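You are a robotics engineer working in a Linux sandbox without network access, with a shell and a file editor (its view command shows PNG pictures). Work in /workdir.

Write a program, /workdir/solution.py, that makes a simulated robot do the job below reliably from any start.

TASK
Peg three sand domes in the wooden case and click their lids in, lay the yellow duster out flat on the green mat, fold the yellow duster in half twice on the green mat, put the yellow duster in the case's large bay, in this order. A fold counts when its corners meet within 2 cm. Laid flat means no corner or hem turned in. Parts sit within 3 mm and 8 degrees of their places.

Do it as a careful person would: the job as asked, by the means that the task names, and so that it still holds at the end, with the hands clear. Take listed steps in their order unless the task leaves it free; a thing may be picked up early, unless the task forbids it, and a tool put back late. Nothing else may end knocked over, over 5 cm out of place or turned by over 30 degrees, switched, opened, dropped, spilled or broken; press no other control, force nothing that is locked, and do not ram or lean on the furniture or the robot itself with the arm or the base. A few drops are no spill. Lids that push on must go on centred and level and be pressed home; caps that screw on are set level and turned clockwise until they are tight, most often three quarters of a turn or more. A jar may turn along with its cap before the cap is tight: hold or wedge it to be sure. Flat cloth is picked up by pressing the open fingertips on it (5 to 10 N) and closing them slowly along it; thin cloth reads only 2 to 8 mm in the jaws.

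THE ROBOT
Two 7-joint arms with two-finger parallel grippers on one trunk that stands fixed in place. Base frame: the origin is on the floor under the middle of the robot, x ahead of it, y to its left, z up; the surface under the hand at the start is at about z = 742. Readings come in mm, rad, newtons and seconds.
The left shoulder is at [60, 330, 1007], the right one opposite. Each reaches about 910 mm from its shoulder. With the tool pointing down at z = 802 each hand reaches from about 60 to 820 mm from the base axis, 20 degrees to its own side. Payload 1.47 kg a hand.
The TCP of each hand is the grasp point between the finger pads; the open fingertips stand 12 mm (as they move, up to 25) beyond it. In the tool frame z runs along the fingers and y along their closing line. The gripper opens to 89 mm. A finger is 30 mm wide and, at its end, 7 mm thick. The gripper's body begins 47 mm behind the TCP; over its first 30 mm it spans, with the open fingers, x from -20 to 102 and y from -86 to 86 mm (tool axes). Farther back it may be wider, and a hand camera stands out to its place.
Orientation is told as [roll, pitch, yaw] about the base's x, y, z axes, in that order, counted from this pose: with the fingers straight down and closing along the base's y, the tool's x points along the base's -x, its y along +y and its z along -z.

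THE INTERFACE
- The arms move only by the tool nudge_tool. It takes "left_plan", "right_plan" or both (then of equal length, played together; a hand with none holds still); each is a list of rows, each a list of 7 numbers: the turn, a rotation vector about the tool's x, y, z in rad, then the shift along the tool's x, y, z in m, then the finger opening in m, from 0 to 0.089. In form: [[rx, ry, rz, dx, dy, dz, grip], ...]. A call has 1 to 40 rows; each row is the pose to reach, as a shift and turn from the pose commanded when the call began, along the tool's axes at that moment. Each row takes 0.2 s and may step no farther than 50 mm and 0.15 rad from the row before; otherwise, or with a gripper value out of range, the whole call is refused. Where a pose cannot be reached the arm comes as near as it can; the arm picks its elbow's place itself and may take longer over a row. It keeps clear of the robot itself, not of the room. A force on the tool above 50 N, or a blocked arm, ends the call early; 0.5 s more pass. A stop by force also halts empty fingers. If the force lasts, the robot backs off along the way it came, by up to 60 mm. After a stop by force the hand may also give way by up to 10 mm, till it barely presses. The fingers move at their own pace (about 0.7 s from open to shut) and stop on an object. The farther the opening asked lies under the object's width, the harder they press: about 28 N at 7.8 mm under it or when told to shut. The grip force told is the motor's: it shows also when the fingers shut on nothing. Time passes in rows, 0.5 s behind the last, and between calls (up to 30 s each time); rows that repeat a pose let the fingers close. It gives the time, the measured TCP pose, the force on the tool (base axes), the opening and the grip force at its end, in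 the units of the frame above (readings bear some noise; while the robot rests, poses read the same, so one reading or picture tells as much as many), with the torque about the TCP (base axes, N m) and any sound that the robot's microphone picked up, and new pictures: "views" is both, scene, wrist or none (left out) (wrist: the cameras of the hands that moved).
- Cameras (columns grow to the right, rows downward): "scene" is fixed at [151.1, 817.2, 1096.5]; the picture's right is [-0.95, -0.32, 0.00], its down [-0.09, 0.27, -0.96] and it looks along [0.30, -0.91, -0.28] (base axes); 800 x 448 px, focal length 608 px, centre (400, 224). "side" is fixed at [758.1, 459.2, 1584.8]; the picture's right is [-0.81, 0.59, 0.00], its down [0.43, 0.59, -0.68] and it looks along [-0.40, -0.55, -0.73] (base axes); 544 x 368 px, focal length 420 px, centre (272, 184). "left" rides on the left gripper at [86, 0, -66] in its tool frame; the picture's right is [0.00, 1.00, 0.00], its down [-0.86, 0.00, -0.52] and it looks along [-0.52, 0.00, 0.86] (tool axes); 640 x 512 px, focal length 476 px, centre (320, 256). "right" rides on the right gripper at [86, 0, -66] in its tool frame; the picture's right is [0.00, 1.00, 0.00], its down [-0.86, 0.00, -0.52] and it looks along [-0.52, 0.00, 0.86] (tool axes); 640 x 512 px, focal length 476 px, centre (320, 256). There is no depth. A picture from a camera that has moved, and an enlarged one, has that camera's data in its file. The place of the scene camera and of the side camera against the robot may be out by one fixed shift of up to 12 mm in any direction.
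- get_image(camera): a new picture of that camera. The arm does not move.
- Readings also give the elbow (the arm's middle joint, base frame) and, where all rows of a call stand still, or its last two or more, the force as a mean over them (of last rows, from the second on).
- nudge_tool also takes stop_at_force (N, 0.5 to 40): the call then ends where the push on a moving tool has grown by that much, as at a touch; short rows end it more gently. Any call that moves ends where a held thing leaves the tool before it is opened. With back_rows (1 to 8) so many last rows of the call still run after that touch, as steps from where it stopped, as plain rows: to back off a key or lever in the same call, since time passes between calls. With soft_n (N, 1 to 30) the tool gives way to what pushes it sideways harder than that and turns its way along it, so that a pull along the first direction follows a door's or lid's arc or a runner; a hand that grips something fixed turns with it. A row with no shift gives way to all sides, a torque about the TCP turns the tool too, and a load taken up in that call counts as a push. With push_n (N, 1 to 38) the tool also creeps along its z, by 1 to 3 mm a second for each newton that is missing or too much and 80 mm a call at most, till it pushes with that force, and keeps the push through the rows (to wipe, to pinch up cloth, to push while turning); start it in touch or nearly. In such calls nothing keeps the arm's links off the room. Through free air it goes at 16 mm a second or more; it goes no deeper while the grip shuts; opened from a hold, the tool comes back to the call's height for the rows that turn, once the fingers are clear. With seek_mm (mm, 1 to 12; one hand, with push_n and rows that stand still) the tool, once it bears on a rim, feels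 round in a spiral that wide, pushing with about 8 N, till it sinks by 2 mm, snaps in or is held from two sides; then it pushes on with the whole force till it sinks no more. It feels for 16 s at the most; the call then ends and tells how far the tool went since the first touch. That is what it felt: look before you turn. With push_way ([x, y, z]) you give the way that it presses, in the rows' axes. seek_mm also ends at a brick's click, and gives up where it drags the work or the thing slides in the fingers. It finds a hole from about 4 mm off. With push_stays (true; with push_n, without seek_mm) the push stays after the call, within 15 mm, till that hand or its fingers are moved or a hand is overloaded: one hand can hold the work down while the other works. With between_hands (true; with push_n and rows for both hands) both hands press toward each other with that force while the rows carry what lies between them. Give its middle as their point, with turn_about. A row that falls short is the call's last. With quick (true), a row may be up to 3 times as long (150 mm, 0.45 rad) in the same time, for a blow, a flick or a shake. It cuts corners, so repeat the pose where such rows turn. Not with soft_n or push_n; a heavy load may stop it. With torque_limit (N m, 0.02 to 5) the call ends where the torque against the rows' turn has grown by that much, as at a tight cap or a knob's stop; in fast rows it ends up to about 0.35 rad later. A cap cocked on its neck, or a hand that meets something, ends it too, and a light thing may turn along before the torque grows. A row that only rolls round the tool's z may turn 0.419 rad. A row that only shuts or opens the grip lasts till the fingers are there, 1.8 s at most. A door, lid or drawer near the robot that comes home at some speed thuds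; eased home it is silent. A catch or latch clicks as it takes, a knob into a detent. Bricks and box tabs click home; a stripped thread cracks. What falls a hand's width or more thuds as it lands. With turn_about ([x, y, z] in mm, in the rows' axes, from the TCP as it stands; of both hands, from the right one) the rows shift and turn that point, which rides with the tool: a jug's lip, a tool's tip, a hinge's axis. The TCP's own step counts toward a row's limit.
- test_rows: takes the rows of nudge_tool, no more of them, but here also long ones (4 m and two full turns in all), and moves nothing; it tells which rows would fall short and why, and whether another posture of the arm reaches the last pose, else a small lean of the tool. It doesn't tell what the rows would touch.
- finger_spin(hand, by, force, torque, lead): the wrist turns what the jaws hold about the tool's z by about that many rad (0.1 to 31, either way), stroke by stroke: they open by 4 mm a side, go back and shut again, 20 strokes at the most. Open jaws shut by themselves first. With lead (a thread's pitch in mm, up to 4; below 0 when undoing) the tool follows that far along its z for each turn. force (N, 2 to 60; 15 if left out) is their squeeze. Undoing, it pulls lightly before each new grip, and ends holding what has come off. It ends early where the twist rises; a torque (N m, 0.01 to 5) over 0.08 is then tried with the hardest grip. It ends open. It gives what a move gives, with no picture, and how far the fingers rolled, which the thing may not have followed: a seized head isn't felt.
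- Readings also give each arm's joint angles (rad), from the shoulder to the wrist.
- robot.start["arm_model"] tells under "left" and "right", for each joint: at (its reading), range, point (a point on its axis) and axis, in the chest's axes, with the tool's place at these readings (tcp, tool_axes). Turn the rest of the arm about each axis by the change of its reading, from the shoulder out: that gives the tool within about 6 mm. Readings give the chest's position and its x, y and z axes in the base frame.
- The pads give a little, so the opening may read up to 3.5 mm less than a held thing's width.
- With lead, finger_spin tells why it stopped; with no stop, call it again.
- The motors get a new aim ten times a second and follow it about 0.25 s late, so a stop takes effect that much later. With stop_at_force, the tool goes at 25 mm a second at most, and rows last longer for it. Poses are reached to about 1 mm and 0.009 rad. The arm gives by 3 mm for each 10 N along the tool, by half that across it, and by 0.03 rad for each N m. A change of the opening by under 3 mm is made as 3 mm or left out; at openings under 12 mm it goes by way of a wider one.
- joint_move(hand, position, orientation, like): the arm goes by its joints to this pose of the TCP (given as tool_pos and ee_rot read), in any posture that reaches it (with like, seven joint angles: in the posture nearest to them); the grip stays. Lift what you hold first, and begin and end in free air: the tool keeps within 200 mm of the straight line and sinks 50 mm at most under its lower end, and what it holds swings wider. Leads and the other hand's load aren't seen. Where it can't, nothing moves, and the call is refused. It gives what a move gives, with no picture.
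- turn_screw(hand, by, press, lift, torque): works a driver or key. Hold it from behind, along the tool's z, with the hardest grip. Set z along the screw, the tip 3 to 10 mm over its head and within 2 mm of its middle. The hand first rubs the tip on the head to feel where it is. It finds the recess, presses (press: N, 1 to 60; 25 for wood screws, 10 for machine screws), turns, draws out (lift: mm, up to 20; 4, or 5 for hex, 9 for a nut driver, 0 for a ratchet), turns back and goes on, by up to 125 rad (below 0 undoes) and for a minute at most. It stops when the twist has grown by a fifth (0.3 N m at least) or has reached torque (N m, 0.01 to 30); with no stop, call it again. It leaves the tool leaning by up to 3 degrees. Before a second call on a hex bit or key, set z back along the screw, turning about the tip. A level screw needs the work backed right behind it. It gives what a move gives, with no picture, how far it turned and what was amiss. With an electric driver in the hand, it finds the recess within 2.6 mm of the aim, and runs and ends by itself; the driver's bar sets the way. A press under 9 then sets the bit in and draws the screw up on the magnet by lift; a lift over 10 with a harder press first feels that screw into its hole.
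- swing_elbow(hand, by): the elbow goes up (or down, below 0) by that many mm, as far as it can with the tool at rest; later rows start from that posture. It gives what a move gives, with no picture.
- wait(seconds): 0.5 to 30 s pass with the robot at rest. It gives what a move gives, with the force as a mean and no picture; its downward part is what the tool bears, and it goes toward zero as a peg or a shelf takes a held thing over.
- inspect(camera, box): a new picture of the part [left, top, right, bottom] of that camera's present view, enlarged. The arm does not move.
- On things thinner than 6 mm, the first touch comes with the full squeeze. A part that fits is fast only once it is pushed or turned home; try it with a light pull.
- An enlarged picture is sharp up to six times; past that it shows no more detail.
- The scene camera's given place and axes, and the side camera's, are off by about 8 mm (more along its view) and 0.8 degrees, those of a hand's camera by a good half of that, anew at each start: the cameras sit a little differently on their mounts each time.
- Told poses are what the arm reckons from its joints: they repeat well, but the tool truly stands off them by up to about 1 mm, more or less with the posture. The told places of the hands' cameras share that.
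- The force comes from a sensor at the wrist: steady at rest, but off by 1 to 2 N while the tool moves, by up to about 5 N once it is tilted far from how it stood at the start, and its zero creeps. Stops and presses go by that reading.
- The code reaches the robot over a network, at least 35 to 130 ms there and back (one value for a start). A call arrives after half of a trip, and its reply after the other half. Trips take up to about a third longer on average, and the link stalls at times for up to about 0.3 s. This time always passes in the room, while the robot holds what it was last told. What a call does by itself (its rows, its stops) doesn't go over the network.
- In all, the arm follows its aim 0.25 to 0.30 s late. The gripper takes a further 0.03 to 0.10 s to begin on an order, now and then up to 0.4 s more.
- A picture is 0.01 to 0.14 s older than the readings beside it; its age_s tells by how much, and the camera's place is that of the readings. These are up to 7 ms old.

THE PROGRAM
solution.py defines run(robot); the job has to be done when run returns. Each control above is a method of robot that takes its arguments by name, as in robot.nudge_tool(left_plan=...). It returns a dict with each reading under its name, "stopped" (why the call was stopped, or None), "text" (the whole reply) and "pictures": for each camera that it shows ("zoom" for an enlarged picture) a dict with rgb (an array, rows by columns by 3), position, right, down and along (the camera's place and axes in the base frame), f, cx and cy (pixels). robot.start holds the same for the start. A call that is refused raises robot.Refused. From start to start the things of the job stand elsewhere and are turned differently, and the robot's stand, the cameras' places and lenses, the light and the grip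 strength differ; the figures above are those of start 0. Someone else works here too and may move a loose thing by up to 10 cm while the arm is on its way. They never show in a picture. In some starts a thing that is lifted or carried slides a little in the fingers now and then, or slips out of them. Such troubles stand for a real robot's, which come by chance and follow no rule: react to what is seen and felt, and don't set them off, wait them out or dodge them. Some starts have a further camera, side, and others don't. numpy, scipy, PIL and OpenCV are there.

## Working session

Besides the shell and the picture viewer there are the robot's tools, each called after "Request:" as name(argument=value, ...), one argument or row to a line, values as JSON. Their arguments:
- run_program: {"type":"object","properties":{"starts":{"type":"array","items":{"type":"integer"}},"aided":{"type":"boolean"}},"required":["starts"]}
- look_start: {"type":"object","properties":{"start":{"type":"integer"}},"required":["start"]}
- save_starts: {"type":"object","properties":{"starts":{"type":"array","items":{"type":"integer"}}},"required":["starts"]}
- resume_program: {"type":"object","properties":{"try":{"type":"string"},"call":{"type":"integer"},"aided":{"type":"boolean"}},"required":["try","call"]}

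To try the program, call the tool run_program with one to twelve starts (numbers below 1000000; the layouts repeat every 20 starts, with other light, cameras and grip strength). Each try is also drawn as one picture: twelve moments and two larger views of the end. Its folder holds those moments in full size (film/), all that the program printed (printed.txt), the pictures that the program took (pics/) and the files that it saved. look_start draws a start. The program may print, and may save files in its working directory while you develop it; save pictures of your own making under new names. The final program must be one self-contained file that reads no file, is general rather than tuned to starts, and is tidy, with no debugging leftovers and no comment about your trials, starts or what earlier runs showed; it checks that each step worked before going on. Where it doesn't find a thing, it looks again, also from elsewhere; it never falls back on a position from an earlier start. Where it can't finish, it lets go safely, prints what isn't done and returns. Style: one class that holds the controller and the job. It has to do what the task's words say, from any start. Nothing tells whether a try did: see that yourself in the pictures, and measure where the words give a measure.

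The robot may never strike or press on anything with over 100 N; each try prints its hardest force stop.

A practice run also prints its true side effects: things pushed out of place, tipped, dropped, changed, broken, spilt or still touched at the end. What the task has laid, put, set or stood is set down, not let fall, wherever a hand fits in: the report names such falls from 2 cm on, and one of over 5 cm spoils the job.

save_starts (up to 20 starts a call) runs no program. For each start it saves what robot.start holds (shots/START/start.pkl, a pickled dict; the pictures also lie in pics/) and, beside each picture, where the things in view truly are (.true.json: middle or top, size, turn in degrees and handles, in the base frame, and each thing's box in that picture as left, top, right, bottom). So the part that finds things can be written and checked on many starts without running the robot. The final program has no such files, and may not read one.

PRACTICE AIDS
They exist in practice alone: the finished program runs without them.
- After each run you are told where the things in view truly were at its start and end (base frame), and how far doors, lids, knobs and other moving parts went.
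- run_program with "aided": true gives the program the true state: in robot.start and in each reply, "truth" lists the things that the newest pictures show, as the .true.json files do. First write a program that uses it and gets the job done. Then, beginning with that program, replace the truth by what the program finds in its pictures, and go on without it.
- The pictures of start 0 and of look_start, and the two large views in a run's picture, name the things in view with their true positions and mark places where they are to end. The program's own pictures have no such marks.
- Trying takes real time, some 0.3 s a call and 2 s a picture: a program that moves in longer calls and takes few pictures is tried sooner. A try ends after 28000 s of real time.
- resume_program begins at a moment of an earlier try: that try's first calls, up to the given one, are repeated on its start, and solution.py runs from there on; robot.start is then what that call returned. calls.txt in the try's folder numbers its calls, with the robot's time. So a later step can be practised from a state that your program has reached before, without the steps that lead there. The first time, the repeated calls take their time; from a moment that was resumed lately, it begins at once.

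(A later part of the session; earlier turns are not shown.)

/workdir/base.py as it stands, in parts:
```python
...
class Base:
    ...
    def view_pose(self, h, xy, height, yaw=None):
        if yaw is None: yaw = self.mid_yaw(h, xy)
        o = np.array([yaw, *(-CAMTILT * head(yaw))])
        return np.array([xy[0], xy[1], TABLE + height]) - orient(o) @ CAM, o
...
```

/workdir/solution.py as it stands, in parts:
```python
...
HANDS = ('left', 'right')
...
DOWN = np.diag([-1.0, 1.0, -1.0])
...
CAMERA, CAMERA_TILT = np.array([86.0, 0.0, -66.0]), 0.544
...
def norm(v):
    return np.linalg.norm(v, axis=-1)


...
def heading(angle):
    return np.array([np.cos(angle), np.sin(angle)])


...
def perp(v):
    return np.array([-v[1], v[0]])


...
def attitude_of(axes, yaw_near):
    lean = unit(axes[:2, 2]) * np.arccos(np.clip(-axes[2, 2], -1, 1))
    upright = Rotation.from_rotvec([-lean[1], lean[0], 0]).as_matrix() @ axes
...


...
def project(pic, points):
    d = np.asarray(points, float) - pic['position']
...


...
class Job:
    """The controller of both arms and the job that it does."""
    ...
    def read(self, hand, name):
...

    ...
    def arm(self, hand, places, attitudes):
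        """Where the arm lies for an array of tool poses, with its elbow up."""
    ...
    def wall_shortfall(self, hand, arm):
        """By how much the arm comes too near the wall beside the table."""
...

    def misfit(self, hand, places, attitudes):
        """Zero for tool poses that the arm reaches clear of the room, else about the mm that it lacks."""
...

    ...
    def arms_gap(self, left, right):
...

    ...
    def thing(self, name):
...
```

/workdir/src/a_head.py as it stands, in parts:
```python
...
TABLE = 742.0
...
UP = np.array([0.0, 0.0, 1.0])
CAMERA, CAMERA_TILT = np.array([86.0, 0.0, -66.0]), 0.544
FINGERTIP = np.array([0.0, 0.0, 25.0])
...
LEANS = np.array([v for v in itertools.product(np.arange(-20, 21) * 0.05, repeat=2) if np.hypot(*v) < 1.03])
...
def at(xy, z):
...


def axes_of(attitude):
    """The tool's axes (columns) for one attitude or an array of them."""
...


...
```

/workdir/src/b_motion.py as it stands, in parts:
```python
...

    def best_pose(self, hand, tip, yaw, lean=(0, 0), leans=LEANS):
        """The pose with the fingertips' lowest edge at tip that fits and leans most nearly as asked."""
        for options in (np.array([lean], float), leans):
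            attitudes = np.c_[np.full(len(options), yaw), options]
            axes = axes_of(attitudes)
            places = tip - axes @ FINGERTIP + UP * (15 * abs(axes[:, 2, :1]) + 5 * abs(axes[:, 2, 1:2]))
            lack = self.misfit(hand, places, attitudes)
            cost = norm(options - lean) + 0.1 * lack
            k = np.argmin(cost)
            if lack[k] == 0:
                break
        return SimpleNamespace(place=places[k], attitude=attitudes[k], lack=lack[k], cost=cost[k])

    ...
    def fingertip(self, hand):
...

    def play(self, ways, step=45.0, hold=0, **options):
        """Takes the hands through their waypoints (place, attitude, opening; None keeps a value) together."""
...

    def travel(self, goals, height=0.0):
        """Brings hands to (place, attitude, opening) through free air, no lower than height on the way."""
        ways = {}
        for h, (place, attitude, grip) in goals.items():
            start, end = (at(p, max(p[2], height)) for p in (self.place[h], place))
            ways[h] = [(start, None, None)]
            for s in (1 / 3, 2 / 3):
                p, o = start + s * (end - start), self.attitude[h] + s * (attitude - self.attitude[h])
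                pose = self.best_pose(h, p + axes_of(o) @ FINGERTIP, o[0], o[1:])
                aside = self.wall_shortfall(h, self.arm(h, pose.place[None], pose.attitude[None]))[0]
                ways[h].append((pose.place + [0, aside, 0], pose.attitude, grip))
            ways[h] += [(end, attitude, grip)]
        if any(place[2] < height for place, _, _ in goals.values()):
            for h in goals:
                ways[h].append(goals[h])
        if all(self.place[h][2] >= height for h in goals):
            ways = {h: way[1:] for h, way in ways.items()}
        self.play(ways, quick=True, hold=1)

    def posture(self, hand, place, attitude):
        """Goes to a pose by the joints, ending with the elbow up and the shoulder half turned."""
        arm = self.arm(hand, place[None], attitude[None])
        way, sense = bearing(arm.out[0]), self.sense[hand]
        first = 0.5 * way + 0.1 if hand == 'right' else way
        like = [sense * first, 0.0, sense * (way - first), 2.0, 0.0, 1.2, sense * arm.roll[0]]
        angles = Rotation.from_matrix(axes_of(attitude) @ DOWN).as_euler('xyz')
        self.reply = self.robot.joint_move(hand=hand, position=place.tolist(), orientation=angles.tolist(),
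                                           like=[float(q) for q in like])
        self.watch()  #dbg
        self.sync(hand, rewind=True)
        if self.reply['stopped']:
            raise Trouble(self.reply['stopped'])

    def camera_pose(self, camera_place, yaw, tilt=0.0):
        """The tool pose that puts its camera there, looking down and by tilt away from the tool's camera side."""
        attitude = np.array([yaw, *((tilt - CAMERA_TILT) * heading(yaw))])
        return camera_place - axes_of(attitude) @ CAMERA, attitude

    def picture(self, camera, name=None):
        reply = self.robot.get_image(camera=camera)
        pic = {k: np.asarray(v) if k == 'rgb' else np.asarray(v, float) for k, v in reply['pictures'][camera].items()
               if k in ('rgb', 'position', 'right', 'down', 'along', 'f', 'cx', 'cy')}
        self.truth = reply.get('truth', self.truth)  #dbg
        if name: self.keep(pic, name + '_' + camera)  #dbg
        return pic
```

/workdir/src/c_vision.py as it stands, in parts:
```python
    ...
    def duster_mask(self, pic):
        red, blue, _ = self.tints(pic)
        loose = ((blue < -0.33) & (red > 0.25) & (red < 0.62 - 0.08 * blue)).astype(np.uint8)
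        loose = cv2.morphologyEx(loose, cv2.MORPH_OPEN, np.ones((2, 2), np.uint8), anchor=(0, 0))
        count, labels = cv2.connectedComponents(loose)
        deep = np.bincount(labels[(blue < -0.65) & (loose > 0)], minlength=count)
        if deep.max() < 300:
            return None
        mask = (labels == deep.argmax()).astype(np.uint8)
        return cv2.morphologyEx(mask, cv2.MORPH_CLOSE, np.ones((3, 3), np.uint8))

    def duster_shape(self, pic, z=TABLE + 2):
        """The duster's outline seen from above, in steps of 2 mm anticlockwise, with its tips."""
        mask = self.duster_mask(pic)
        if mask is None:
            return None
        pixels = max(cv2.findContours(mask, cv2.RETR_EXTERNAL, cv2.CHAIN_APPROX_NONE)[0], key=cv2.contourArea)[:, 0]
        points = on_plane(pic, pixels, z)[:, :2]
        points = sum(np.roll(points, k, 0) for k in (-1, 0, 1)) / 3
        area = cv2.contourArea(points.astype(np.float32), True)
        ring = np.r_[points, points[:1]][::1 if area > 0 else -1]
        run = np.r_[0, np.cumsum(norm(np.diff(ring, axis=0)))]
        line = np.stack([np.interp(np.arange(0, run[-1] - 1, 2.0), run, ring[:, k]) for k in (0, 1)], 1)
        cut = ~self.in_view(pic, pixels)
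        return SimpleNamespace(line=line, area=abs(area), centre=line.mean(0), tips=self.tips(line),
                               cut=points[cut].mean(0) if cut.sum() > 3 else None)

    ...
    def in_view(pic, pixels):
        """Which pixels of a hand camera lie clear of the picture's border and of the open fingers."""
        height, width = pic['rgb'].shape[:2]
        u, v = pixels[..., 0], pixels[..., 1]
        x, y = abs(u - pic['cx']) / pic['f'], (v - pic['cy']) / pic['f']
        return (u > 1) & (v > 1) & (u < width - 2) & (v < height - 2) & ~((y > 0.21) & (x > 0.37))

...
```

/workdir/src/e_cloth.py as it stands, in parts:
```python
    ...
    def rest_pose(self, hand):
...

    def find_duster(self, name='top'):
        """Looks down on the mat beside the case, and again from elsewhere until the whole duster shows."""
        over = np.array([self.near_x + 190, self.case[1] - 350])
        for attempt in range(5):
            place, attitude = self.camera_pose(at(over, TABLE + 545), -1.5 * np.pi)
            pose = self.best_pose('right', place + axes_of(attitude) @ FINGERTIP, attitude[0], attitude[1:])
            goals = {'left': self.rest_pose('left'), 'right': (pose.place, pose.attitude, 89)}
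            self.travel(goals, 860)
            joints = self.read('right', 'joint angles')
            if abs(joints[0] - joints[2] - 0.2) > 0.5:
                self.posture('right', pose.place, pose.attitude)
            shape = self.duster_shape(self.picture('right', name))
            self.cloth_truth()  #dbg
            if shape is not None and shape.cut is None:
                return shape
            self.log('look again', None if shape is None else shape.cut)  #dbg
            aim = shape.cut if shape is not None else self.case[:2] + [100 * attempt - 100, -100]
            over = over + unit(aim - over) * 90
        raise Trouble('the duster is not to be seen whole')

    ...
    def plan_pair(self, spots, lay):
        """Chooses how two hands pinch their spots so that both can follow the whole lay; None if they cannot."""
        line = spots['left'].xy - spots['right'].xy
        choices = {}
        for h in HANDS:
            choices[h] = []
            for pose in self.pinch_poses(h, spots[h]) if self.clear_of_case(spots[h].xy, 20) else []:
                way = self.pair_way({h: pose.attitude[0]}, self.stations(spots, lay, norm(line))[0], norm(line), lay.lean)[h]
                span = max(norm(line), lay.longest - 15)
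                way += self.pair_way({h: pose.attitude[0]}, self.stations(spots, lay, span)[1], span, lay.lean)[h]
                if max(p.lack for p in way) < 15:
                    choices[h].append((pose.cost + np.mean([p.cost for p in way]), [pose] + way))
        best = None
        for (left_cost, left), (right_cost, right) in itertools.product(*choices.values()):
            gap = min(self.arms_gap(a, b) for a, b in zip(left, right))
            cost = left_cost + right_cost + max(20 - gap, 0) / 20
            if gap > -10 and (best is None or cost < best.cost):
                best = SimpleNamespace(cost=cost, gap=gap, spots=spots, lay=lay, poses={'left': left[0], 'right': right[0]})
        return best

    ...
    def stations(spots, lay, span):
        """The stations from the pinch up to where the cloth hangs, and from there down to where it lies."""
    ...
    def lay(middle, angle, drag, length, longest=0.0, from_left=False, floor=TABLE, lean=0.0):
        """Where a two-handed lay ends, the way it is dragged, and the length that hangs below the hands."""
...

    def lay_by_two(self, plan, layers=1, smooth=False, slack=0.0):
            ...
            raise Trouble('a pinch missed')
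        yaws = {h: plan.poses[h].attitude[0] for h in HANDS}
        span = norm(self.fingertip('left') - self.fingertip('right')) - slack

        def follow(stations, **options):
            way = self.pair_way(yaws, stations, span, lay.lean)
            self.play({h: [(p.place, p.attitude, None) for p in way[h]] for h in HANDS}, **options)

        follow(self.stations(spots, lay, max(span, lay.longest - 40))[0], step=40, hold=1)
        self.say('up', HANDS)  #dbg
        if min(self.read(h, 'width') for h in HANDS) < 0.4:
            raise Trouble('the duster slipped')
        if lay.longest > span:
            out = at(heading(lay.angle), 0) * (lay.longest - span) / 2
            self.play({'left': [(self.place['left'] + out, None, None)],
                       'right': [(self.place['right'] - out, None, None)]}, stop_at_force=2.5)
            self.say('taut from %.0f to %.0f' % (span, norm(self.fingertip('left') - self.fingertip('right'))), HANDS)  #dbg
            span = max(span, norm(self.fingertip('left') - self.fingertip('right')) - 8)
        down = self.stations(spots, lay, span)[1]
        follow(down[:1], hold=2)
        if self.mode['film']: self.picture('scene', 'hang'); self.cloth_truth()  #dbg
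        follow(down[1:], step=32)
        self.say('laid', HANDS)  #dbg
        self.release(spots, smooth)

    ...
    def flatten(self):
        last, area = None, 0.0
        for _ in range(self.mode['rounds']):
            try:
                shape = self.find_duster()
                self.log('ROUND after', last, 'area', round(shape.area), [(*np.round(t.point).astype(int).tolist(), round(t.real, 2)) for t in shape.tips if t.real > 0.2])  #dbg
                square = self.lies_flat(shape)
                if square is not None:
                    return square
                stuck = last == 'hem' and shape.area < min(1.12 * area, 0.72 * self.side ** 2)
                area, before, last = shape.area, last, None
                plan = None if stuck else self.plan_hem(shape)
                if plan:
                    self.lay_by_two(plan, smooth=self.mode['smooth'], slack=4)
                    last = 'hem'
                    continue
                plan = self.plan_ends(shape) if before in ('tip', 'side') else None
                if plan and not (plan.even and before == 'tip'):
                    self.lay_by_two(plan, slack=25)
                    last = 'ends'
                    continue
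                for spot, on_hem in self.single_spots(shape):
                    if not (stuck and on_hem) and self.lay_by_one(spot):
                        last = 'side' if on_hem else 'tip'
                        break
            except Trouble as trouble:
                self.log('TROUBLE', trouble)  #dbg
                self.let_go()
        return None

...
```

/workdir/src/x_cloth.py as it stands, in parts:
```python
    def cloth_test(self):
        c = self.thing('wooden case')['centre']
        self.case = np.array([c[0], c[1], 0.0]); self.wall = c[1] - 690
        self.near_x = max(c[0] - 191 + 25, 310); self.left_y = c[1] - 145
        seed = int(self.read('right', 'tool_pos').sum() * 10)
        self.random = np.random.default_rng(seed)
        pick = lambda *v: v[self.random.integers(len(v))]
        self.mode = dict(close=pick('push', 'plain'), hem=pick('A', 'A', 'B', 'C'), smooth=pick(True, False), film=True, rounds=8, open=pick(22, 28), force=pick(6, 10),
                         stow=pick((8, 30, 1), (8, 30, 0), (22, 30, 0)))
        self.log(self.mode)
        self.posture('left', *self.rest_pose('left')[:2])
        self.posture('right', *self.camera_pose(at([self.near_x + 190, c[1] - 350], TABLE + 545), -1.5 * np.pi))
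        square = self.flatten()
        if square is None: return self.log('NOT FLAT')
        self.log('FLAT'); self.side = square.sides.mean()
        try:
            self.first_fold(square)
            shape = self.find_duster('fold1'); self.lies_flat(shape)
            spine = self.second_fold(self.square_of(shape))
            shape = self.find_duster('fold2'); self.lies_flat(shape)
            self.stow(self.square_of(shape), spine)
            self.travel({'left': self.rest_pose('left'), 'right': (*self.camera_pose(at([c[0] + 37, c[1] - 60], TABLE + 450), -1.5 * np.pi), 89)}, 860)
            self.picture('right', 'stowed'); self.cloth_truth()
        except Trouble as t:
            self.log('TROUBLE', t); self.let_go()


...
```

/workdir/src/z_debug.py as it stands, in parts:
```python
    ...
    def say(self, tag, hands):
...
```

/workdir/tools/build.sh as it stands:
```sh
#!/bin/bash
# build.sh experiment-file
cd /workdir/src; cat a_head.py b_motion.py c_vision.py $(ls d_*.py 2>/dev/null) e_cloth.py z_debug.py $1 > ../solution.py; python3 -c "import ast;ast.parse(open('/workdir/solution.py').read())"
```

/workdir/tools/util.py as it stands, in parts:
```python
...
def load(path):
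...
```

View /workdir/tmp/a.png

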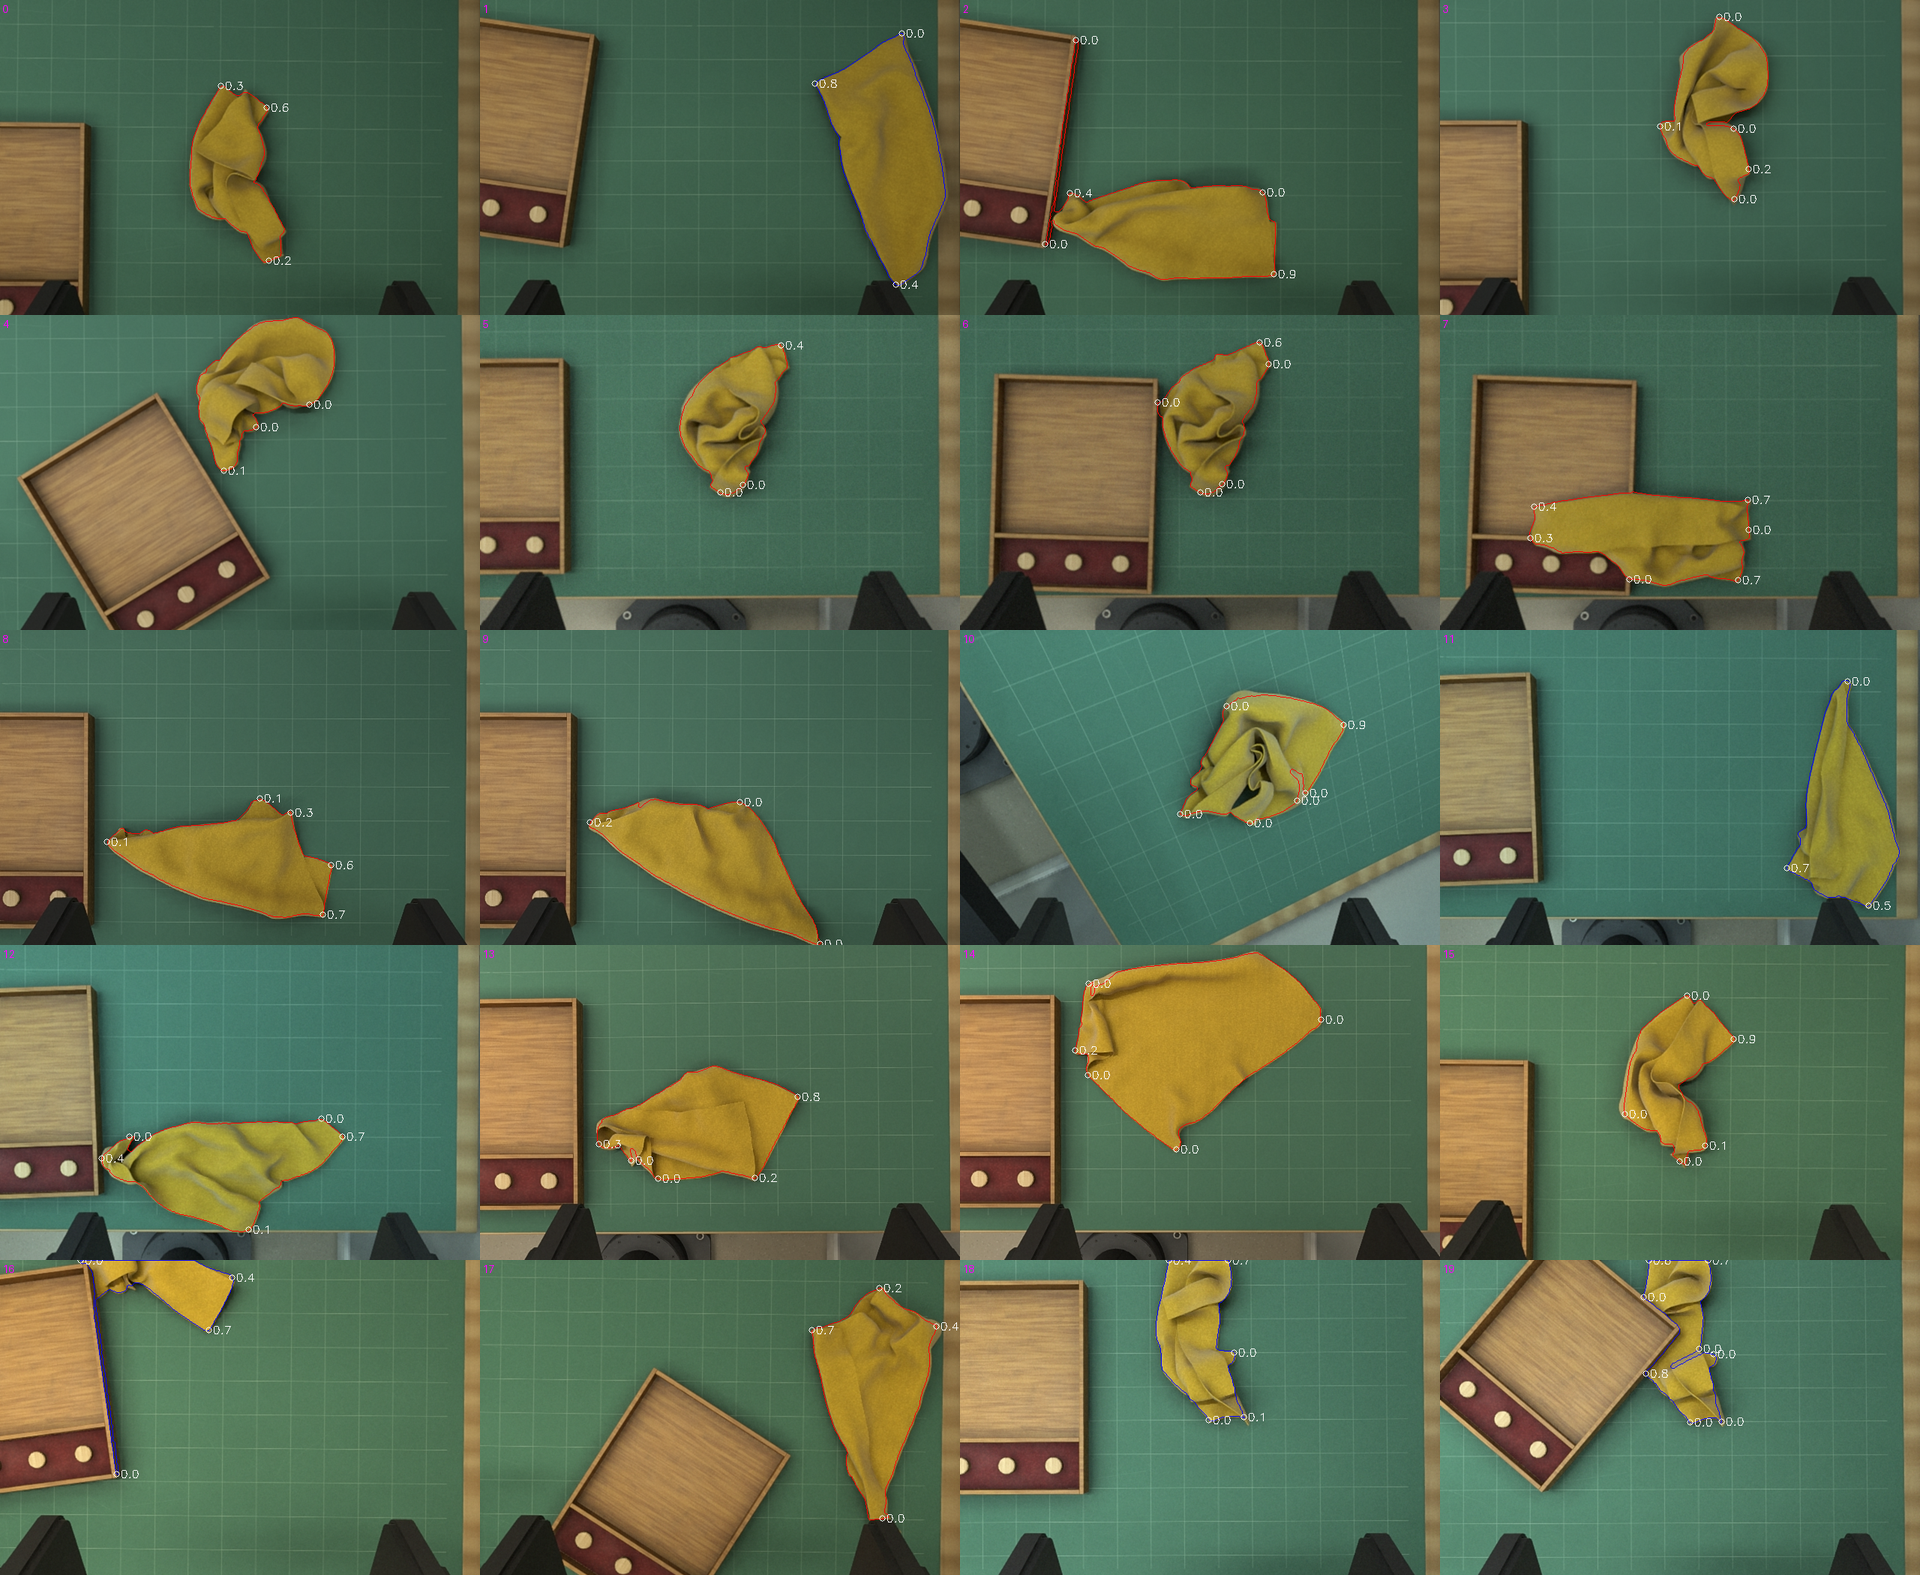

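```bash
cd /workdir/src && python3 - <<'E'
s=open('c_vision.py').read()
old=s[s.index("        loose = ((blue < -0.33)"):s.index("    def duster_shape")]
new='''        yellow = ((blue < -0.33) & (red > 0.25) & (red < 0.62 - 0.08 * blue)).astype(np.uint8)
        count, labels = cv2.connectedComponents(cv2.morphologyEx(yellow, cv2.MORPH_OPEN, np.ones((6, 6), np.uint8)))
        deep = np.bincount(labels[(blue < -0.65) & (labels > 0)], minlength=count)
        if deep.max() < 300:
            return None
        mask = (labels == deep.argmax()).astype(np.uint8)
        rim = yellow | ((blue < -0.08) & (red > 0.42) & (red < 0.6))
        for _ in range(7):
            mask = cv2.dilate(mask, np.ones((3, 3), np.uint8)) & rim
        return cv2.morphologyEx(mask, cv2.MORPH_CLOSE, np.ones((3, 3), np.uint8))

'''
open('c_vision.py','w').write(s.replace(old,new))
E
cd /workdir; tools/build.sh x_cloth.py; cat > tools/mock.py <<'E'
import sys,pickle,copy,time; sys.path[:0]=['/workdir','/workdir/tools']
from solution import *
class Mock:
    class Refused(Exception): pass
    def __init__(s,k):
        s.start=pickle.load(open(f'/workdir/shots/{k}/start.pkl','rb')); s.start['truth']=json.load(open(f'/workdir/shots/{k}/pics/000_scene.true.json'))['things']
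        s.r=copy.copy(s.start); s.job=None; s.worst=0; s.gap=1e9
        s.P={h:np.array(s.r[h+'_tool_pos']) for h in HANDS}; s.R={h:Rotation.from_euler('xyz',s.r[h+'_ee_rot']).as_matrix()@DOWN for h in HANDS}
    def out(s):
        s.r=copy.copy(s.r)
        for h in HANDS:
            s.r[h+'_tool_pos']=s.P[h].round(1).tolist(); s.r[h+'_ee_rot']=Rotation.from_matrix(s.R[h]@DOWN).as_euler('xyz').tolist()
        s.r['text']=''; s.r['right_elbow']=[0,0,0]; return s.r
    def nudge_tool(s,left_plan=None,right_plan=None,**kw):
        tr={}
        for h,pl in zip(HANDS,(left_plan,right_plan)):
            if pl is None: continue
            pl=np.array(pl); assert 1<=len(pl)<=40
            k=3 if kw.get('quick') else 1
            assert norm(np.diff(np.r_[[[0,0,0]],pl[:,3:6]],axis=0)).max()<=0.05*k
            Rs=Rotation.from_rotvec(np.r_[[[0,0,0]],pl[:,:3]]); assert (Rs[:-1].inv()*Rs[1:]).magnitude().max()<=0.15*k
            assert 0<=pl[:,6].min() and pl[:,6].max()<=0.089
            Ps=s.P[h]+pl[:,3:6]@s.R[h].T*1000; Ms=s.R[h]@Rs[1:].as_matrix()
            y=s.job.attitude[h][0]; os=[]
            for M in Ms: os.append(attitude_of(M,y)); y=os[-1][0]
            m=s.job.misfit(h,Ps,np.array(os))
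            if m.max()>12:
                i=m.argmax(); a=s.job.arm(h,Ps[i:i+1],np.array(os[i:i+1])); print('   MISFIT',h,round(m.max()),Ps[i].round(),os[i].round(2),'span',a.span.round(),'bend',a.bend.round(2),'roll',a.roll.round(2),'wall',s.job.wall_shortfall(h,a).round(),kw)
            tr[h]=[SimpleNamespace(place=p,attitude=o) for p,o in zip(Ps,os)]
            s.P[h],s.R[h]=Ps[-1],Ms[-1]; g=pl[-1,6]*1000
            s.r[h+'_width']=max(g,1.6); s.r[h+'_finger_force']=20 if g<1.6 else 0
        n=len(next(iter(tr.values())))
        for h in HANDS: tr.setdefault(h,[SimpleNamespace(place=s.P[h],attitude=s.job.attitude[h])]*n)
        g=[s.job.arms_gap(a,b) for a,b in zip(tr['left'],tr['right'])]
        if min(g)<-5: i=int(np.argmin(g)); print('   GAP',round(min(g)),tr['left'][i].place.round(),tr['right'][i].place.round(),kw)
        s.r['t']+=0.2*n+0.5
        return s.out()
    def joint_move(s,hand,position,orientation,like):
        s.P[hand]=np.array(position); s.R[hand]=Rotation.from_euler('xyz',orientation).as_matrix()@DOWN; s.r[hand+'_joint angles']=like; return s.out()
    def get_image(s,camera):
        if camera=='scene': return s.start
        R=s.R[camera]; p=dict(position=s.P[camera]+R@CAMERA,right=R[:,1],down=R@[-.856,0,-.517],along=R@[-.517,0,.856],f=476,cx=320,cy=256)
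        im=np.full((512,640,3),(70,110,90),np.uint8); poly=s.polys.pop(0) if len(s.polys)>1 else s.polys[0]
        cv2.fillPoly(im,[(project(p,np.c_[poly,np.full(len(poly),744)])*8).astype(np.int32)],(200,160,45),cv2.LINE_AA,3); p['rgb']=im
        return {'pictures':{camera:p}}
def rect(c,a,l,w): return np.array([c+heading(a)*i*l/2+perp(heading(a))*k*w/2 for i,k in((1,1),(-1,1),(-1,-1),(1,-1))])
if __name__=='__main__':
  import os; os.chdir('/workdir/tmp')
  for k in map(int,sys.argv[1:]):
    m=Mock(k); j=Job(m); m.job=j; j.say=lambda *a:None; j.keep=lambda *a:None; j.cloth_truth=lambda:None
    c=j.thing('wooden case')['centre']; x0=max(c[0]-166,310); yl=c[1]-145; d=np.array(j.thing('yellow duster')['centre'][:2]); o=np.array([x0,yl])
    dr=-perp(heading(2.45))
    m.polys=[d+np.array([[-130,0],[-30,-60],[90,-50],[130,10],[0,60]]), o+np.array([[80,-70],[50,-180],[290,-390],[200,-100]]),
      o+np.array([[5,10],[5,-400],[100,-380],[270,-170]]), o+np.array([[320,-20],[300,0],[0,0],[0,-320],[290,-320],[320,-290]]), rect(o+[160,-160],0,320,320),
      rect(o+[170,-185],2.45,320,160), rect(o+[60,-110]+heading(-.25)*75,-.25,160,160)]
    print('=====',k,c); t=time.time(); j.cloth_test(); print('cpu',time.time()-t)
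E
python3 tools/mock.py 6 11 14 17 2>&1 | cut -c1-170 | grep -v " square\| hem "
```

```text
===== 6 [440.0, 0.0, 754.0]
   0.0 {'close': 'plain', 'hem': 'B', 'smooth': True, 'film': True, 'rounds': 8, 'open': 28, 'force': 6, 'stow': (22, 30, 0)}
   1.3 ROUND after None area 19173 [(717, -348, np.float64(0.36))]
  21.1 ROUND after tip area 33062 [(390, -216, np.float64(0.99))]
  21.1 ends [ 390. -216.] [ 600. -535.] real 0.99 skew 2
  41.5 ROUND after side area 63159 [(579, -314, np.float64(0.86)), (316, -545, np.float64(0.42))]
  41.5 plan cost 0.29 gap 69
  64.8 plan cost 0.44 gap 129
  86.7 FLAT
  86.7 plan cost 0.31 gap 29
 103.8 TROUBLE the second fold is out of reach
cpu 1.6720919609069824
===== 11 [540.0, 200.0, 754.0]
   0.0 {'close': 'push', 'hem': 'B', 'smooth': False, 'film': True, 'rounds': 8, 'open': 28, 'force': 10, 'stow': (22, 30, 0)}
   1.3 ROUND after None area 19144 [(731, -145, np.float64(0.34))]
  20.4 look again [453.18829812 -22.39932851]
  21.7 look again [ 418.42914211 -242.2396025 ]
  23.0 look again [691.09366449   8.22058533]
  24.3 look again [392.37619804  49.48925489]
  25.6 look again [ 615.13313894 -289.44699154]
  25.6 TROUBLE the duster is not to be seen whole
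  26.9 look again [442.82408779  -1.96734483]
  28.2 ROUND after tip area 26088 [(564, -170, np.float64(1.0)), (604, -16, np.float64(1.0)), (449, 24, np.float64(1.0)), (410, -131, np.float64(1.0))]
  28.2 ends [449.  24.] [ 564. -170.] real 1.00 skew 1
  49.1 look again [442.84790693  -1.99310423]
  50.4 ROUND after side area 26098 [(564, -171, np.float64(1.0)), (604, -16, np.float64(1.0)), (449, 24, np.float64(1.0)), (410, -131, np.float64(1.0))]
  50.4 ends [449.  24.] [ 564. -171.] real 1.00 skew 1
  50.4 plan cost 0.50 gap 21
   MISFIT right 24 [ 705. -367. 1084.] [-4.71  0.15 -0.  ] span [617.] bend [1.44] roll [1.51] wall [24.] {'stop_at_force': 2.5}
   MISFIT right 23 [ 384. -372.  818.] [-4.71 -0.   -0.3 ] span [260.] bend [0.59] roll [1.96] wall [23.] {}
   MISFIT right 43 [ 384. -372.  860.] [-4.71 -0.   -0.3 ] span [270.] bend [0.76] roll [1.89] wall [43.] {'quick': True}
  71.7 look again [442.83339103  -2.03727804]
  73.0 ROUND after ends area 26088 [(564, -171, np.float64(1.0)), (604, -16, np.float64(1.0)), (449, 24, np.float64(1.0)), (410, -131, np.float64(1.0))]
  93.9 look again [442.77808281  -1.97113324]
  95.2 ROUND after side area 26098 [(564, -170, np.float64(1.0)), (604, -16, np.float64(1.0)), (449, 24, np.float64(1.0)), (410, -131, np.float64(1.0))]
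  95.2 ends [449.  24.] [ 564. -170.] real 1.00 skew 1
  95.2 plan cost 0.50 gap 21
   MISFIT right 24 [ 705. -367. 1084.] [-4.71  0.15 -0.  ] span [617.] bend [1.44] roll [1.51] wall [24.] {'stop_at_force': 2.5}
   MISFIT right 23 [ 384. -372.  818.] [-4.71 -0.   -0.3 ] span [260.] bend [0.59] roll [1.96] wall [23.] {}
   MISFIT right 43 [ 384. -372.  860.] [-4.71 -0.   -0.3 ] span [270.] bend [0.76] roll [1.89] wall [43.] {'quick': True}
 116.5 look again [442.82898691  -1.95108426]
 117.8 ROUND after ends area 26088 [(564, -170, np.float64(1.0)), (604, -16, np.float64(1.0)), (449, 24, np.float64(1.0)), (410, -131, np.float64(1.0))]
 138.7 look again [442.78791256  -1.98348722]
 140.0 ROUND after side area 26098 [(564, -170, np.float64(1.0)), (604, -16, np.float64(1.0)), (449, 24, np.float64(1.0)), (410, -131, np.float64(1.0))]
 140.0 ends [449.  24.] [ 564. -170.] real 1.00 skew 1
 140.0 plan cost 0.50 gap 21
   MISFIT right 24 [ 705. -367. 1084.] [-4.71  0.15 -0.  ] span [617.] bend [1.44] roll [1.51] wall [24.] {'stop_at_force': 2.5}
   MISFIT right 23 [ 384. -372.  818.] [-4.71 -0.   -0.3 ] span [260.] bend [0.59] roll [1.96] wall [23.] {}
 159.2 NOT FLAT
cpu 3.076387882232666
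===== 14 [440.0, 200.0, 754.0]
   0.0 {'close': 'push', 'hem': 'B', 'smooth': True, 'film': True, 'rounds': 8, 'open': 28, 'force': 6, 'stow': (8, 30, 0)}
   1.3 ROUND after None area 19286 [(640, -141, np.float64(0.39))]
  21.4 ROUND after tip area 32943 [(390, -16, np.float64(0.99))]
  21.4 ends [390. -16.] [ 599. -334.] real 0.99 skew 2
  42.3 look again [316.50411364  16.92228161]
  43.6 ROUND after side area 102579 [(309, 54, np.float64(1.0)), (310, -265, np.float64(1.0))]
  43.6 plan cost 0.90 gap 45
   MISFIT right 50 [ 313. -244.  850.] [-1.57  0.   -0.2 ] span [232.] bend [0.86] roll [-0.98] wall [50.] {'quick': True}
   MISFIT right 18 [ 313. -244.  795.] [-1.57  0.   -0.2 ] span [216.] bend [0.61] roll [-0.91] wall [18.] {}
   MISFIT right 14 [ 326. -244.  800.] [-1.57  0.   -0.2 ] span [229.] bend [0.63] roll [-0.93] wall [14.] {}
   MISFIT right 15 [ 332. -243.  834.] [-1.57 -0.12 -0.22] span [271.] bend [0.89] roll [-1.04] wall [15.] {}
   MISFIT right 37 [ 309. -253.  818.] [-1.57 -0.1  -0.1 ] span [226.] bend [0.77] roll [-1.17] wall [37.] {}
   MISFIT right 58 [ 309. -253.  860.] [-1.57 -0.1  -0.1 ] span [241.] bend [0.95] roll [-1.19] wall [58.] {'quick': True}
  68.2 look again [312.53728487  15.0640808 ]
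  89.2 ROUND after tip area 26056 [(500, -171, np.float64(1.0)), (539, -15, np.float64(1.0)), (385, 24, np.float64(1.0)), (346, -130, np.float64(1.0))]
  89.2 ends [385.  24.] [ 500. -171.] real 1.00 skew 0
 108.3 ROUND after side area 26135 [(500, -171, np.float64(1.0)), (539, -15, np.float64(1.0)), (385, 24, np.float64(1.0)), (346, -132, np.float64(1.0))]
 108.3 ends [385.  24.] [ 500. -171.] real 1.00 skew 0
 108.3 plan cost 0.46 gap 21
   MISFIT right 24 [ 644. -367. 1083.] [-4.71  0.    0.  ] span [603.] bend [1.57] roll [1.51] wall [24.] {'stop_at_force': 2.5}
   MISFIT right 24 [ 326. -372.  819.] [-4.71 -0.25 -0.3 ] span [265.] bend [0.89] roll [1.86] wall [24.] {}
   MISFIT right 44 [ 326. -372.  860.] [-4.71 -0.25 -0.3 ] span [276.] bend [1.05] roll [1.81] wall [44.] {'quick': True}
 129.4 ROUND after ends area 26073 [(500, -171, np.float64(1.0)), (539, -15, np.float64(1.0)), (385, 24, np.float64(1.0)), (345, -130, np.float64(1.0))]
 148.5 ROUND after side area 26056 [(500, -171, np.float64(1.0)), (539, -15, np.float64(1.0)), (385, 24, np.float64(1.0)), (346, -130, np.float64(1.0))]
 148.5 ends [385.  24.] [ 500. -171.] real 1.00 skew 0
 148.5 plan cost 0.46 gap 21
   MISFIT right 24 [ 644. -367. 1083.] [-4.71 -0.   -0.  ] span [603.] bend [1.57] roll [1.51] wall [24.] {'stop_at_force': 2.5}
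   MISFIT right 24 [ 326. -372.  819.] [-4.71 -0.25 -0.3 ] span [265.] bend [0.89] roll [1.86] wall [24.] {}
 167.5 NOT FLAT
cpu 2.928022623062134
===== 17 [490.0, 50.0, 754.0]
   0.0 {'close': 'push', 'hem': 'A', 'smooth': False, 'film': True, 'rounds': 8, 'open': 28, 'force': 10, 'stow': (22, 30, 0)}
   1.3 ROUND after None area 19287 [(765, -257, np.float64(0.36))]
  21.8 ROUND after tip area 33041 [(404, -166, np.float64(0.99))]
  21.8 ends [ 404. -166.] [ 614. -485.] real 0.99 skew 2
  42.7 ROUND after side area 63204 [(593, -263, np.float64(0.86)), (329, -494, np.float64(0.42))]
  42.7 plan cost 0.32 gap 78
  65.2 plan cost 0.37 gap 138
  86.1 FLAT
  86.1 plan cost 0.33 gap 43
 103.7 TROUBLE the second fold is out of reach
cpu 1.6745922565460205
```

```bash
cd /workdir/src && python3 - <<'E'
s=open('b_motion.py').read()
old=s[s.index("    def camera_pose("):s.index("    def picture(")]
new='''    def view_pose(self, hand, aim, distance, yaw, tilt=0.0):
        """The pose that fits and has the camera look at aim from that far, as nearly as it can from straight above
        (or tilted by so much, with the tool more upright)."""
        lean = (tilt - CAMERA_TILT) * heading(yaw)
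        attitudes = np.c_[np.full(len(LEANS) + 1, yaw), np.r_[[lean], LEANS]]
        axes = axes_of(attitudes)
        places = aim - axes @ (CAMERA + distance * np.array([-np.sin(CAMERA_TILT), 0, np.cos(CAMERA_TILT)]))
        k = np.argmin(norm(attitudes[:, 1:] - lean) + 0.1 * self.misfit(hand, places, attitudes))
        return places[k], attitudes[k]

'''
s=s.replace(old,new)
old=s[s.index("    def travel("):s.index("    def posture(")]
new='''    def travel(self, goals, height=0.0):
        """Brings hands to (place, attitude, opening) through free air, no lower than height on the way."""
        ways = {}
        for h, (place, attitude, grip) in goals.items():
            start, end = (at(p, max(p[2], height)) for p in (self.place[h], place))
            ways[h] = []
            for s in (0, 1 / 3, 2 / 3, 1):
                p, o = start + s * (end - start), self.attitude[h] + s * (attitude - self.attitude[h])
                pose = self.best_pose(h, p + axes_of(o) @ FINGERTIP, o[0], o[1:], flat=False)
                aside = self.wall_shortfall(h, self.arm(h, pose.place[None], pose.attitude[None]))[0]
                ways[h].append((pose.place + [0, aside, 0], pose.attitude, grip if s else None))
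            ways[h].append((place, attitude, grip))
        if all(place[2] >= height for place, _, _ in goals.values()):
            ways = {h: way[:3] + way[4:] for h, way in ways.items()}
        if all(self.place[h][2] >= height for h in goals):
            ways = {h: way[1:] for h, way in ways.items()}
        self.play(ways, quick=True, hold=1)

'''
s=s.replace(old,new)
s=s.replace('''lean=(0, 0), leans=LEANS):
        """The pose with the fingertips' lowest edge at tip that fits and leans most nearly as asked."""''','''lean=(0, 0), leans=LEANS, flat=True):
        """The pose that fits and leans most nearly as asked, with the fingertips (flat: their lowest edge) at tip."""''')
s=s.replace("+ UP * (15 * abs(axes[:, 2, :1]) + 5 * abs(axes[:, 2, 1:2]))","+ flat * UP * (15 * abs(axes[:, 2, :1]) + 5 * abs(axes[:, 2, 1:2]))")
open('b_motion.py','w').write(s)
s=open('c_vision.py').read()
s=s.replace("~((y > 0.21) & (x > 0.37))","~((y > 0.225) & (x > np.maximum(0.46 - 0.35 * (y - 0.225), 0.39)))")
open('c_vision.py','w').write(s)
s=open('e_cloth.py').read()
s=s.replace("over = np.array([self.near_x + 190, self.case[1] - 350])","over = np.array([self.near_x + 160, self.case[1] - 345])")
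s=s.replace('''            place, attitude = self.camera_pose(at(over, TABLE + 545), -1.5 * np.pi)
            pose = self.best_pose('right', place + axes_of(attitude) @ FINGERTIP, attitude[0], attitude[1:])
            goals = {'left': self.rest_pose('left'), 'right': (pose.place, pose.attitude, 89)}
            self.travel(goals, 860)
''','''            pose = self.view_pose('right', at(over, TABLE), 560, -1.5 * np.pi)
            self.travel({'left': self.rest_pose('left'), 'right': (*pose, 89)}, 860)
''')
s=s.replace("self.posture('right', pose.place, pose.attitude)","self.posture('right', *pose)")
s=s.replace('''            out = at(heading(lay.angle), 0) * (lay.longest - span) / 2
            self.play({'left': [(self.place['left'] + out, None, None)],
                       'right': [(self.place['right'] - out, None, None)]}, stop_at_force=2.5)
            self.say('taut from %.0f to %.0f' % (span, norm(self.fingertip('left') - self.fingertip('right'))), HANDS)  #dbg
            span = max(span, norm(self.fingertip('left') - self.fingertip('right')) - 8)
''','''            slack, span = span, lay.longest
            follow(up[-1:], stop_at_force=2.5)
            self.say('taut from %.0f to %.0f' % (slack, norm(self.fingertip('left') - self.fingertip('right'))), HANDS)  #dbg
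            span = max(slack, norm(self.fingertip('left') - self.fingertip('right')) - 8)
''')
s=s.replace('''        follow(self.stations(spots, lay, max(span, lay.longest - 40))[0], step=40, hold=1)
''','''        up = self.stations(spots, lay, max(span, lay.longest - 40))[0]
        follow(up, step=40, hold=1)
''')
s=s.replace('''            cost = left_cost + right_cost + max(20 - gap, 0) / 20
''','''            cost = left_cost + right_cost + max(20 - gap, 0) / 20
            if self.mode.get('gaps'): print('    gaps', round(cost, 2), np.round(left[0].attitude, 2), np.round(right[0].attitude, 2), [round(self.arms_gap(a, b)) for a, b in zip(left, right)])  #dbg
''')
open('e_cloth.py','w').write(s)
s=open('x_cloth.py').read()
s=s.replace("self.near_x = max(c[0] - 191 + 25, 310)","self.near_x = max(c[0] - 191 + 25, 310 + 0.6 * max(0, self.wall + 595))")
s=s.replace("self.camera_pose(at([self.near_x + 190, c[1] - 350], TABLE + 545), -1.5 * np.pi)","self.view_pose('right', at([self.near_x + 160, c[1] - 345], TABLE), 560, -1.5 * np.pi)")
s=s.replace("self.camera_pose(at([c[0] + 37, c[1] - 60], TABLE + 450), -1.5 * np.pi)","self.view_pose('right', at([c[0] + 37, c[1] - 30], TABLE), 400, -1.5 * np.pi)")
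s=s.replace("            spine = self.second_fold","            self.mode['gaps'] = getattr(self, 'mock', 0)\n            spine = self.second_fold")
open('x_cloth.py','w').write(s)
E
cd /workdir; sed -i 's/x0=max(c\[0\]-166,310)/j.mock=1; x0=max(c[0]-166,310+0.6*max(0,c[1]-95))/; s/\[\[80,-70\],\[50,-180\],\[290,-390\],\[200,-100\]\]/[[80,-70],[40,-180],[290,-390],[150,-100]]/' tools/mock.py; sed -i 's/round(t.real, 2))/round(float(t.real), 2))/' src/e_cloth.py;  tools/build.sh x_cloth.py; python3 tools/mock.py 6 11 14 2>&1 | cut -c1-170 | grep -v " square\| hem "; tail -5 tmp/log.txt 2>/dev/null
```

```text
===== 6 [440.0, 0.0, 754.0]
   0.0 {'close': 'plain', 'hem': 'B', 'smooth': True, 'film': True, 'rounds': 8, 'open': 28, 'force': 6, 'stow': (22, 30, 0)}
   1.3 ROUND after None area 19165 [(717, -348, 0.35)]
  20.1 ROUND after tip area 26685 [(390, -216, 0.95)]
  20.1 ends [ 390. -216.] [ 599. -533.] real 0.95 skew 9
  20.1 plan cost 0.41 gap 114
  40.1 ROUND after ends area 63373 [(580, -315, 0.86), (315, -544, 0.41)]
  40.1 plan cost 0.29 gap 69
  63.4 plan cost 0.44 gap 129
  85.3 FLAT
  85.3 plan cost 0.31 gap 30
 102.2 TROUBLE the second fold is out of reach
cpu 3.019010305404663
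===== 11 [540.0, 200.0, 754.0]
   0.0 {'close': 'push', 'hem': 'B', 'smooth': False, 'film': True, 'rounds': 8, 'open': 28, 'force': 10, 'stow': (22, 30, 0)}
   1.3 ROUND after None area 19166 [(730, -144, 0.34)]
  20.4 ROUND after tip area 26575 [(453, -16, 0.94)]
  20.4 ends [453. -16.] [ 663. -332.] real 0.94 skew 9
  20.4 plan cost 0.43 gap 165
   MISFIT right 23 [ 384. -372.  818.] [-4.71 -0.   -0.3 ] span [260.] bend [0.59] roll [1.97] wall [23.] {}
  40.5 ROUND after ends area 63333 [(644, -116, 0.86), (380, -344, 0.43)]
  40.5 plan cost 0.51 gap 85
  63.4 plan cost 0.53 gap 57
  86.7 FLAT
  86.7 plan cost 0.36 gap 57
    gaps 2.3 [-2.26 -0.05 -0.06] [-2.26  0.05  0.06] [-20, -6, -6, -6, -6, -6, -6, -6, -6, -6]
    gaps 0.62 [-2.26 -0.05 -0.06] [-5.4   0.05  0.06] [41, 55, 55, 55, 55, 55, 55, 55, 55, 55]
    gaps 4.5 [-5.4  -0.05 -0.06] [-2.26  0.05  0.06] [-49, -64, -64, -64, -64, -64, -64, -64, -64, -64]
    gaps 2.62 [-5.4  -0.05 -0.06] [-5.4   0.05  0.06] [-20, -6, -6, -6, -6, -6, -6, -6, -6, -6]
 107.3 plan cost 0.62 gap 41
    gaps 4.29 [-4.96 -0.02 -0.08] [-1.82  0.02  0.08] [-49, -57, -57, -57, -57, -57, -57, -57, -59, -56]
    gaps 2.54 [-4.96 -0.02 -0.08] [-4.96  0.02  0.08] [-20, -12, -12, -12, -12, -12, -12, -12, -5, -5]
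    gaps 2.44 [-1.82 -0.02 -0.08] [-1.82  0.02  0.08] [-20, -12, -12, -12, -12, -12, -12, -12, -2, -1]
    gaps 0.67 [-1.82 -0.02 -0.08] [-4.96  0.02  0.08] [43, 50, 50, 50, 50, 50, 50, 50, 56, 57]
 124.5 plan cost 0.67 gap 43
cpu 2.621039867401123
===== 14 [440.0, 200.0, 754.0]
   0.0 {'close': 'push', 'hem': 'B', 'smooth': True, 'film': True, 'rounds': 8, 'open': 28, 'force': 6, 'stow': (8, 30, 0)}
   1.3 ROUND after None area 19179 [(640, -142, 0.35)]
  21.2 ROUND after tip area 26712 [(453, -15, 0.92)]
  21.2 ends [453. -15.] [ 662. -332.] real 0.92 skew 9
  21.2 plan cost 0.43 gap 166
   MISFIT right 24 [ 383. -372.  818.] [-4.71  0.   -0.3 ] span [259.] bend [0.59] roll [1.97] wall [24.] {}
  41.3 ROUND after ends area 63342 [(643, -115, 0.86), (378, -345, 0.4)]
  41.3 plan cost 0.52 gap 84
  65.5 plan cost 0.52 gap 51
   MISFIT right 19 [ 369. -256.  815.] [-1.57 -0.    0.  ] span [248.] bend [0.59] roll [-1.34] wall [19.] {}
  90.1 FLAT
  90.1 plan cost 0.36 gap 58
    gaps 2.32 [-2.26 -0.05 -0.06] [-2.26  0.05  0.06] [-20, -6, -6, -6, -6, -6, -6, -6, -6, -6]
    gaps 0.62 [-2.26 -0.05 -0.06] [-5.41  0.05  0.06] [40, 55, 55, 55, 55, 55, 55, 55, 55, 55]
    gaps 4.49 [-5.41 -0.05 -0.06] [-2.26  0.05  0.06] [-49, -63, -63, -63, -63, -63, -63, -63, -63, -63]
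    gaps 2.63 [-5.41 -0.05 -0.06] [-5.41  0.05  0.06] [-20, -6, -6, -6, -6, -6, -6, -6, -6, -6]
 110.7 plan cost 0.62 gap 40
    gaps 4.19 [-4.96 -0.02 -0.08] [-1.82  0.02  0.08] [-50, -58, -58, -58, -58, -58, -58, -58, -58, -58]
    gaps 2.48 [-4.96 -0.02 -0.08] [-4.96  0.02  0.08] [-19, -11, -11, -11, -11, -11, -11, -11, -11, -11]
    gaps 2.37 [-1.82 -0.02 -0.08] [-1.82  0.02  0.08] [-19, -11, -11, -11, -11, -11, -11, -11, -11, -11]
    gaps 0.66 [-1.82 -0.02 -0.08] [-4.96  0.02  0.08] [44, 50, 50, 50, 50, 50, 50, 50, 50, 50]
 127.9 plan cost 0.66 gap 44
cpu 2.4083094596862793
```

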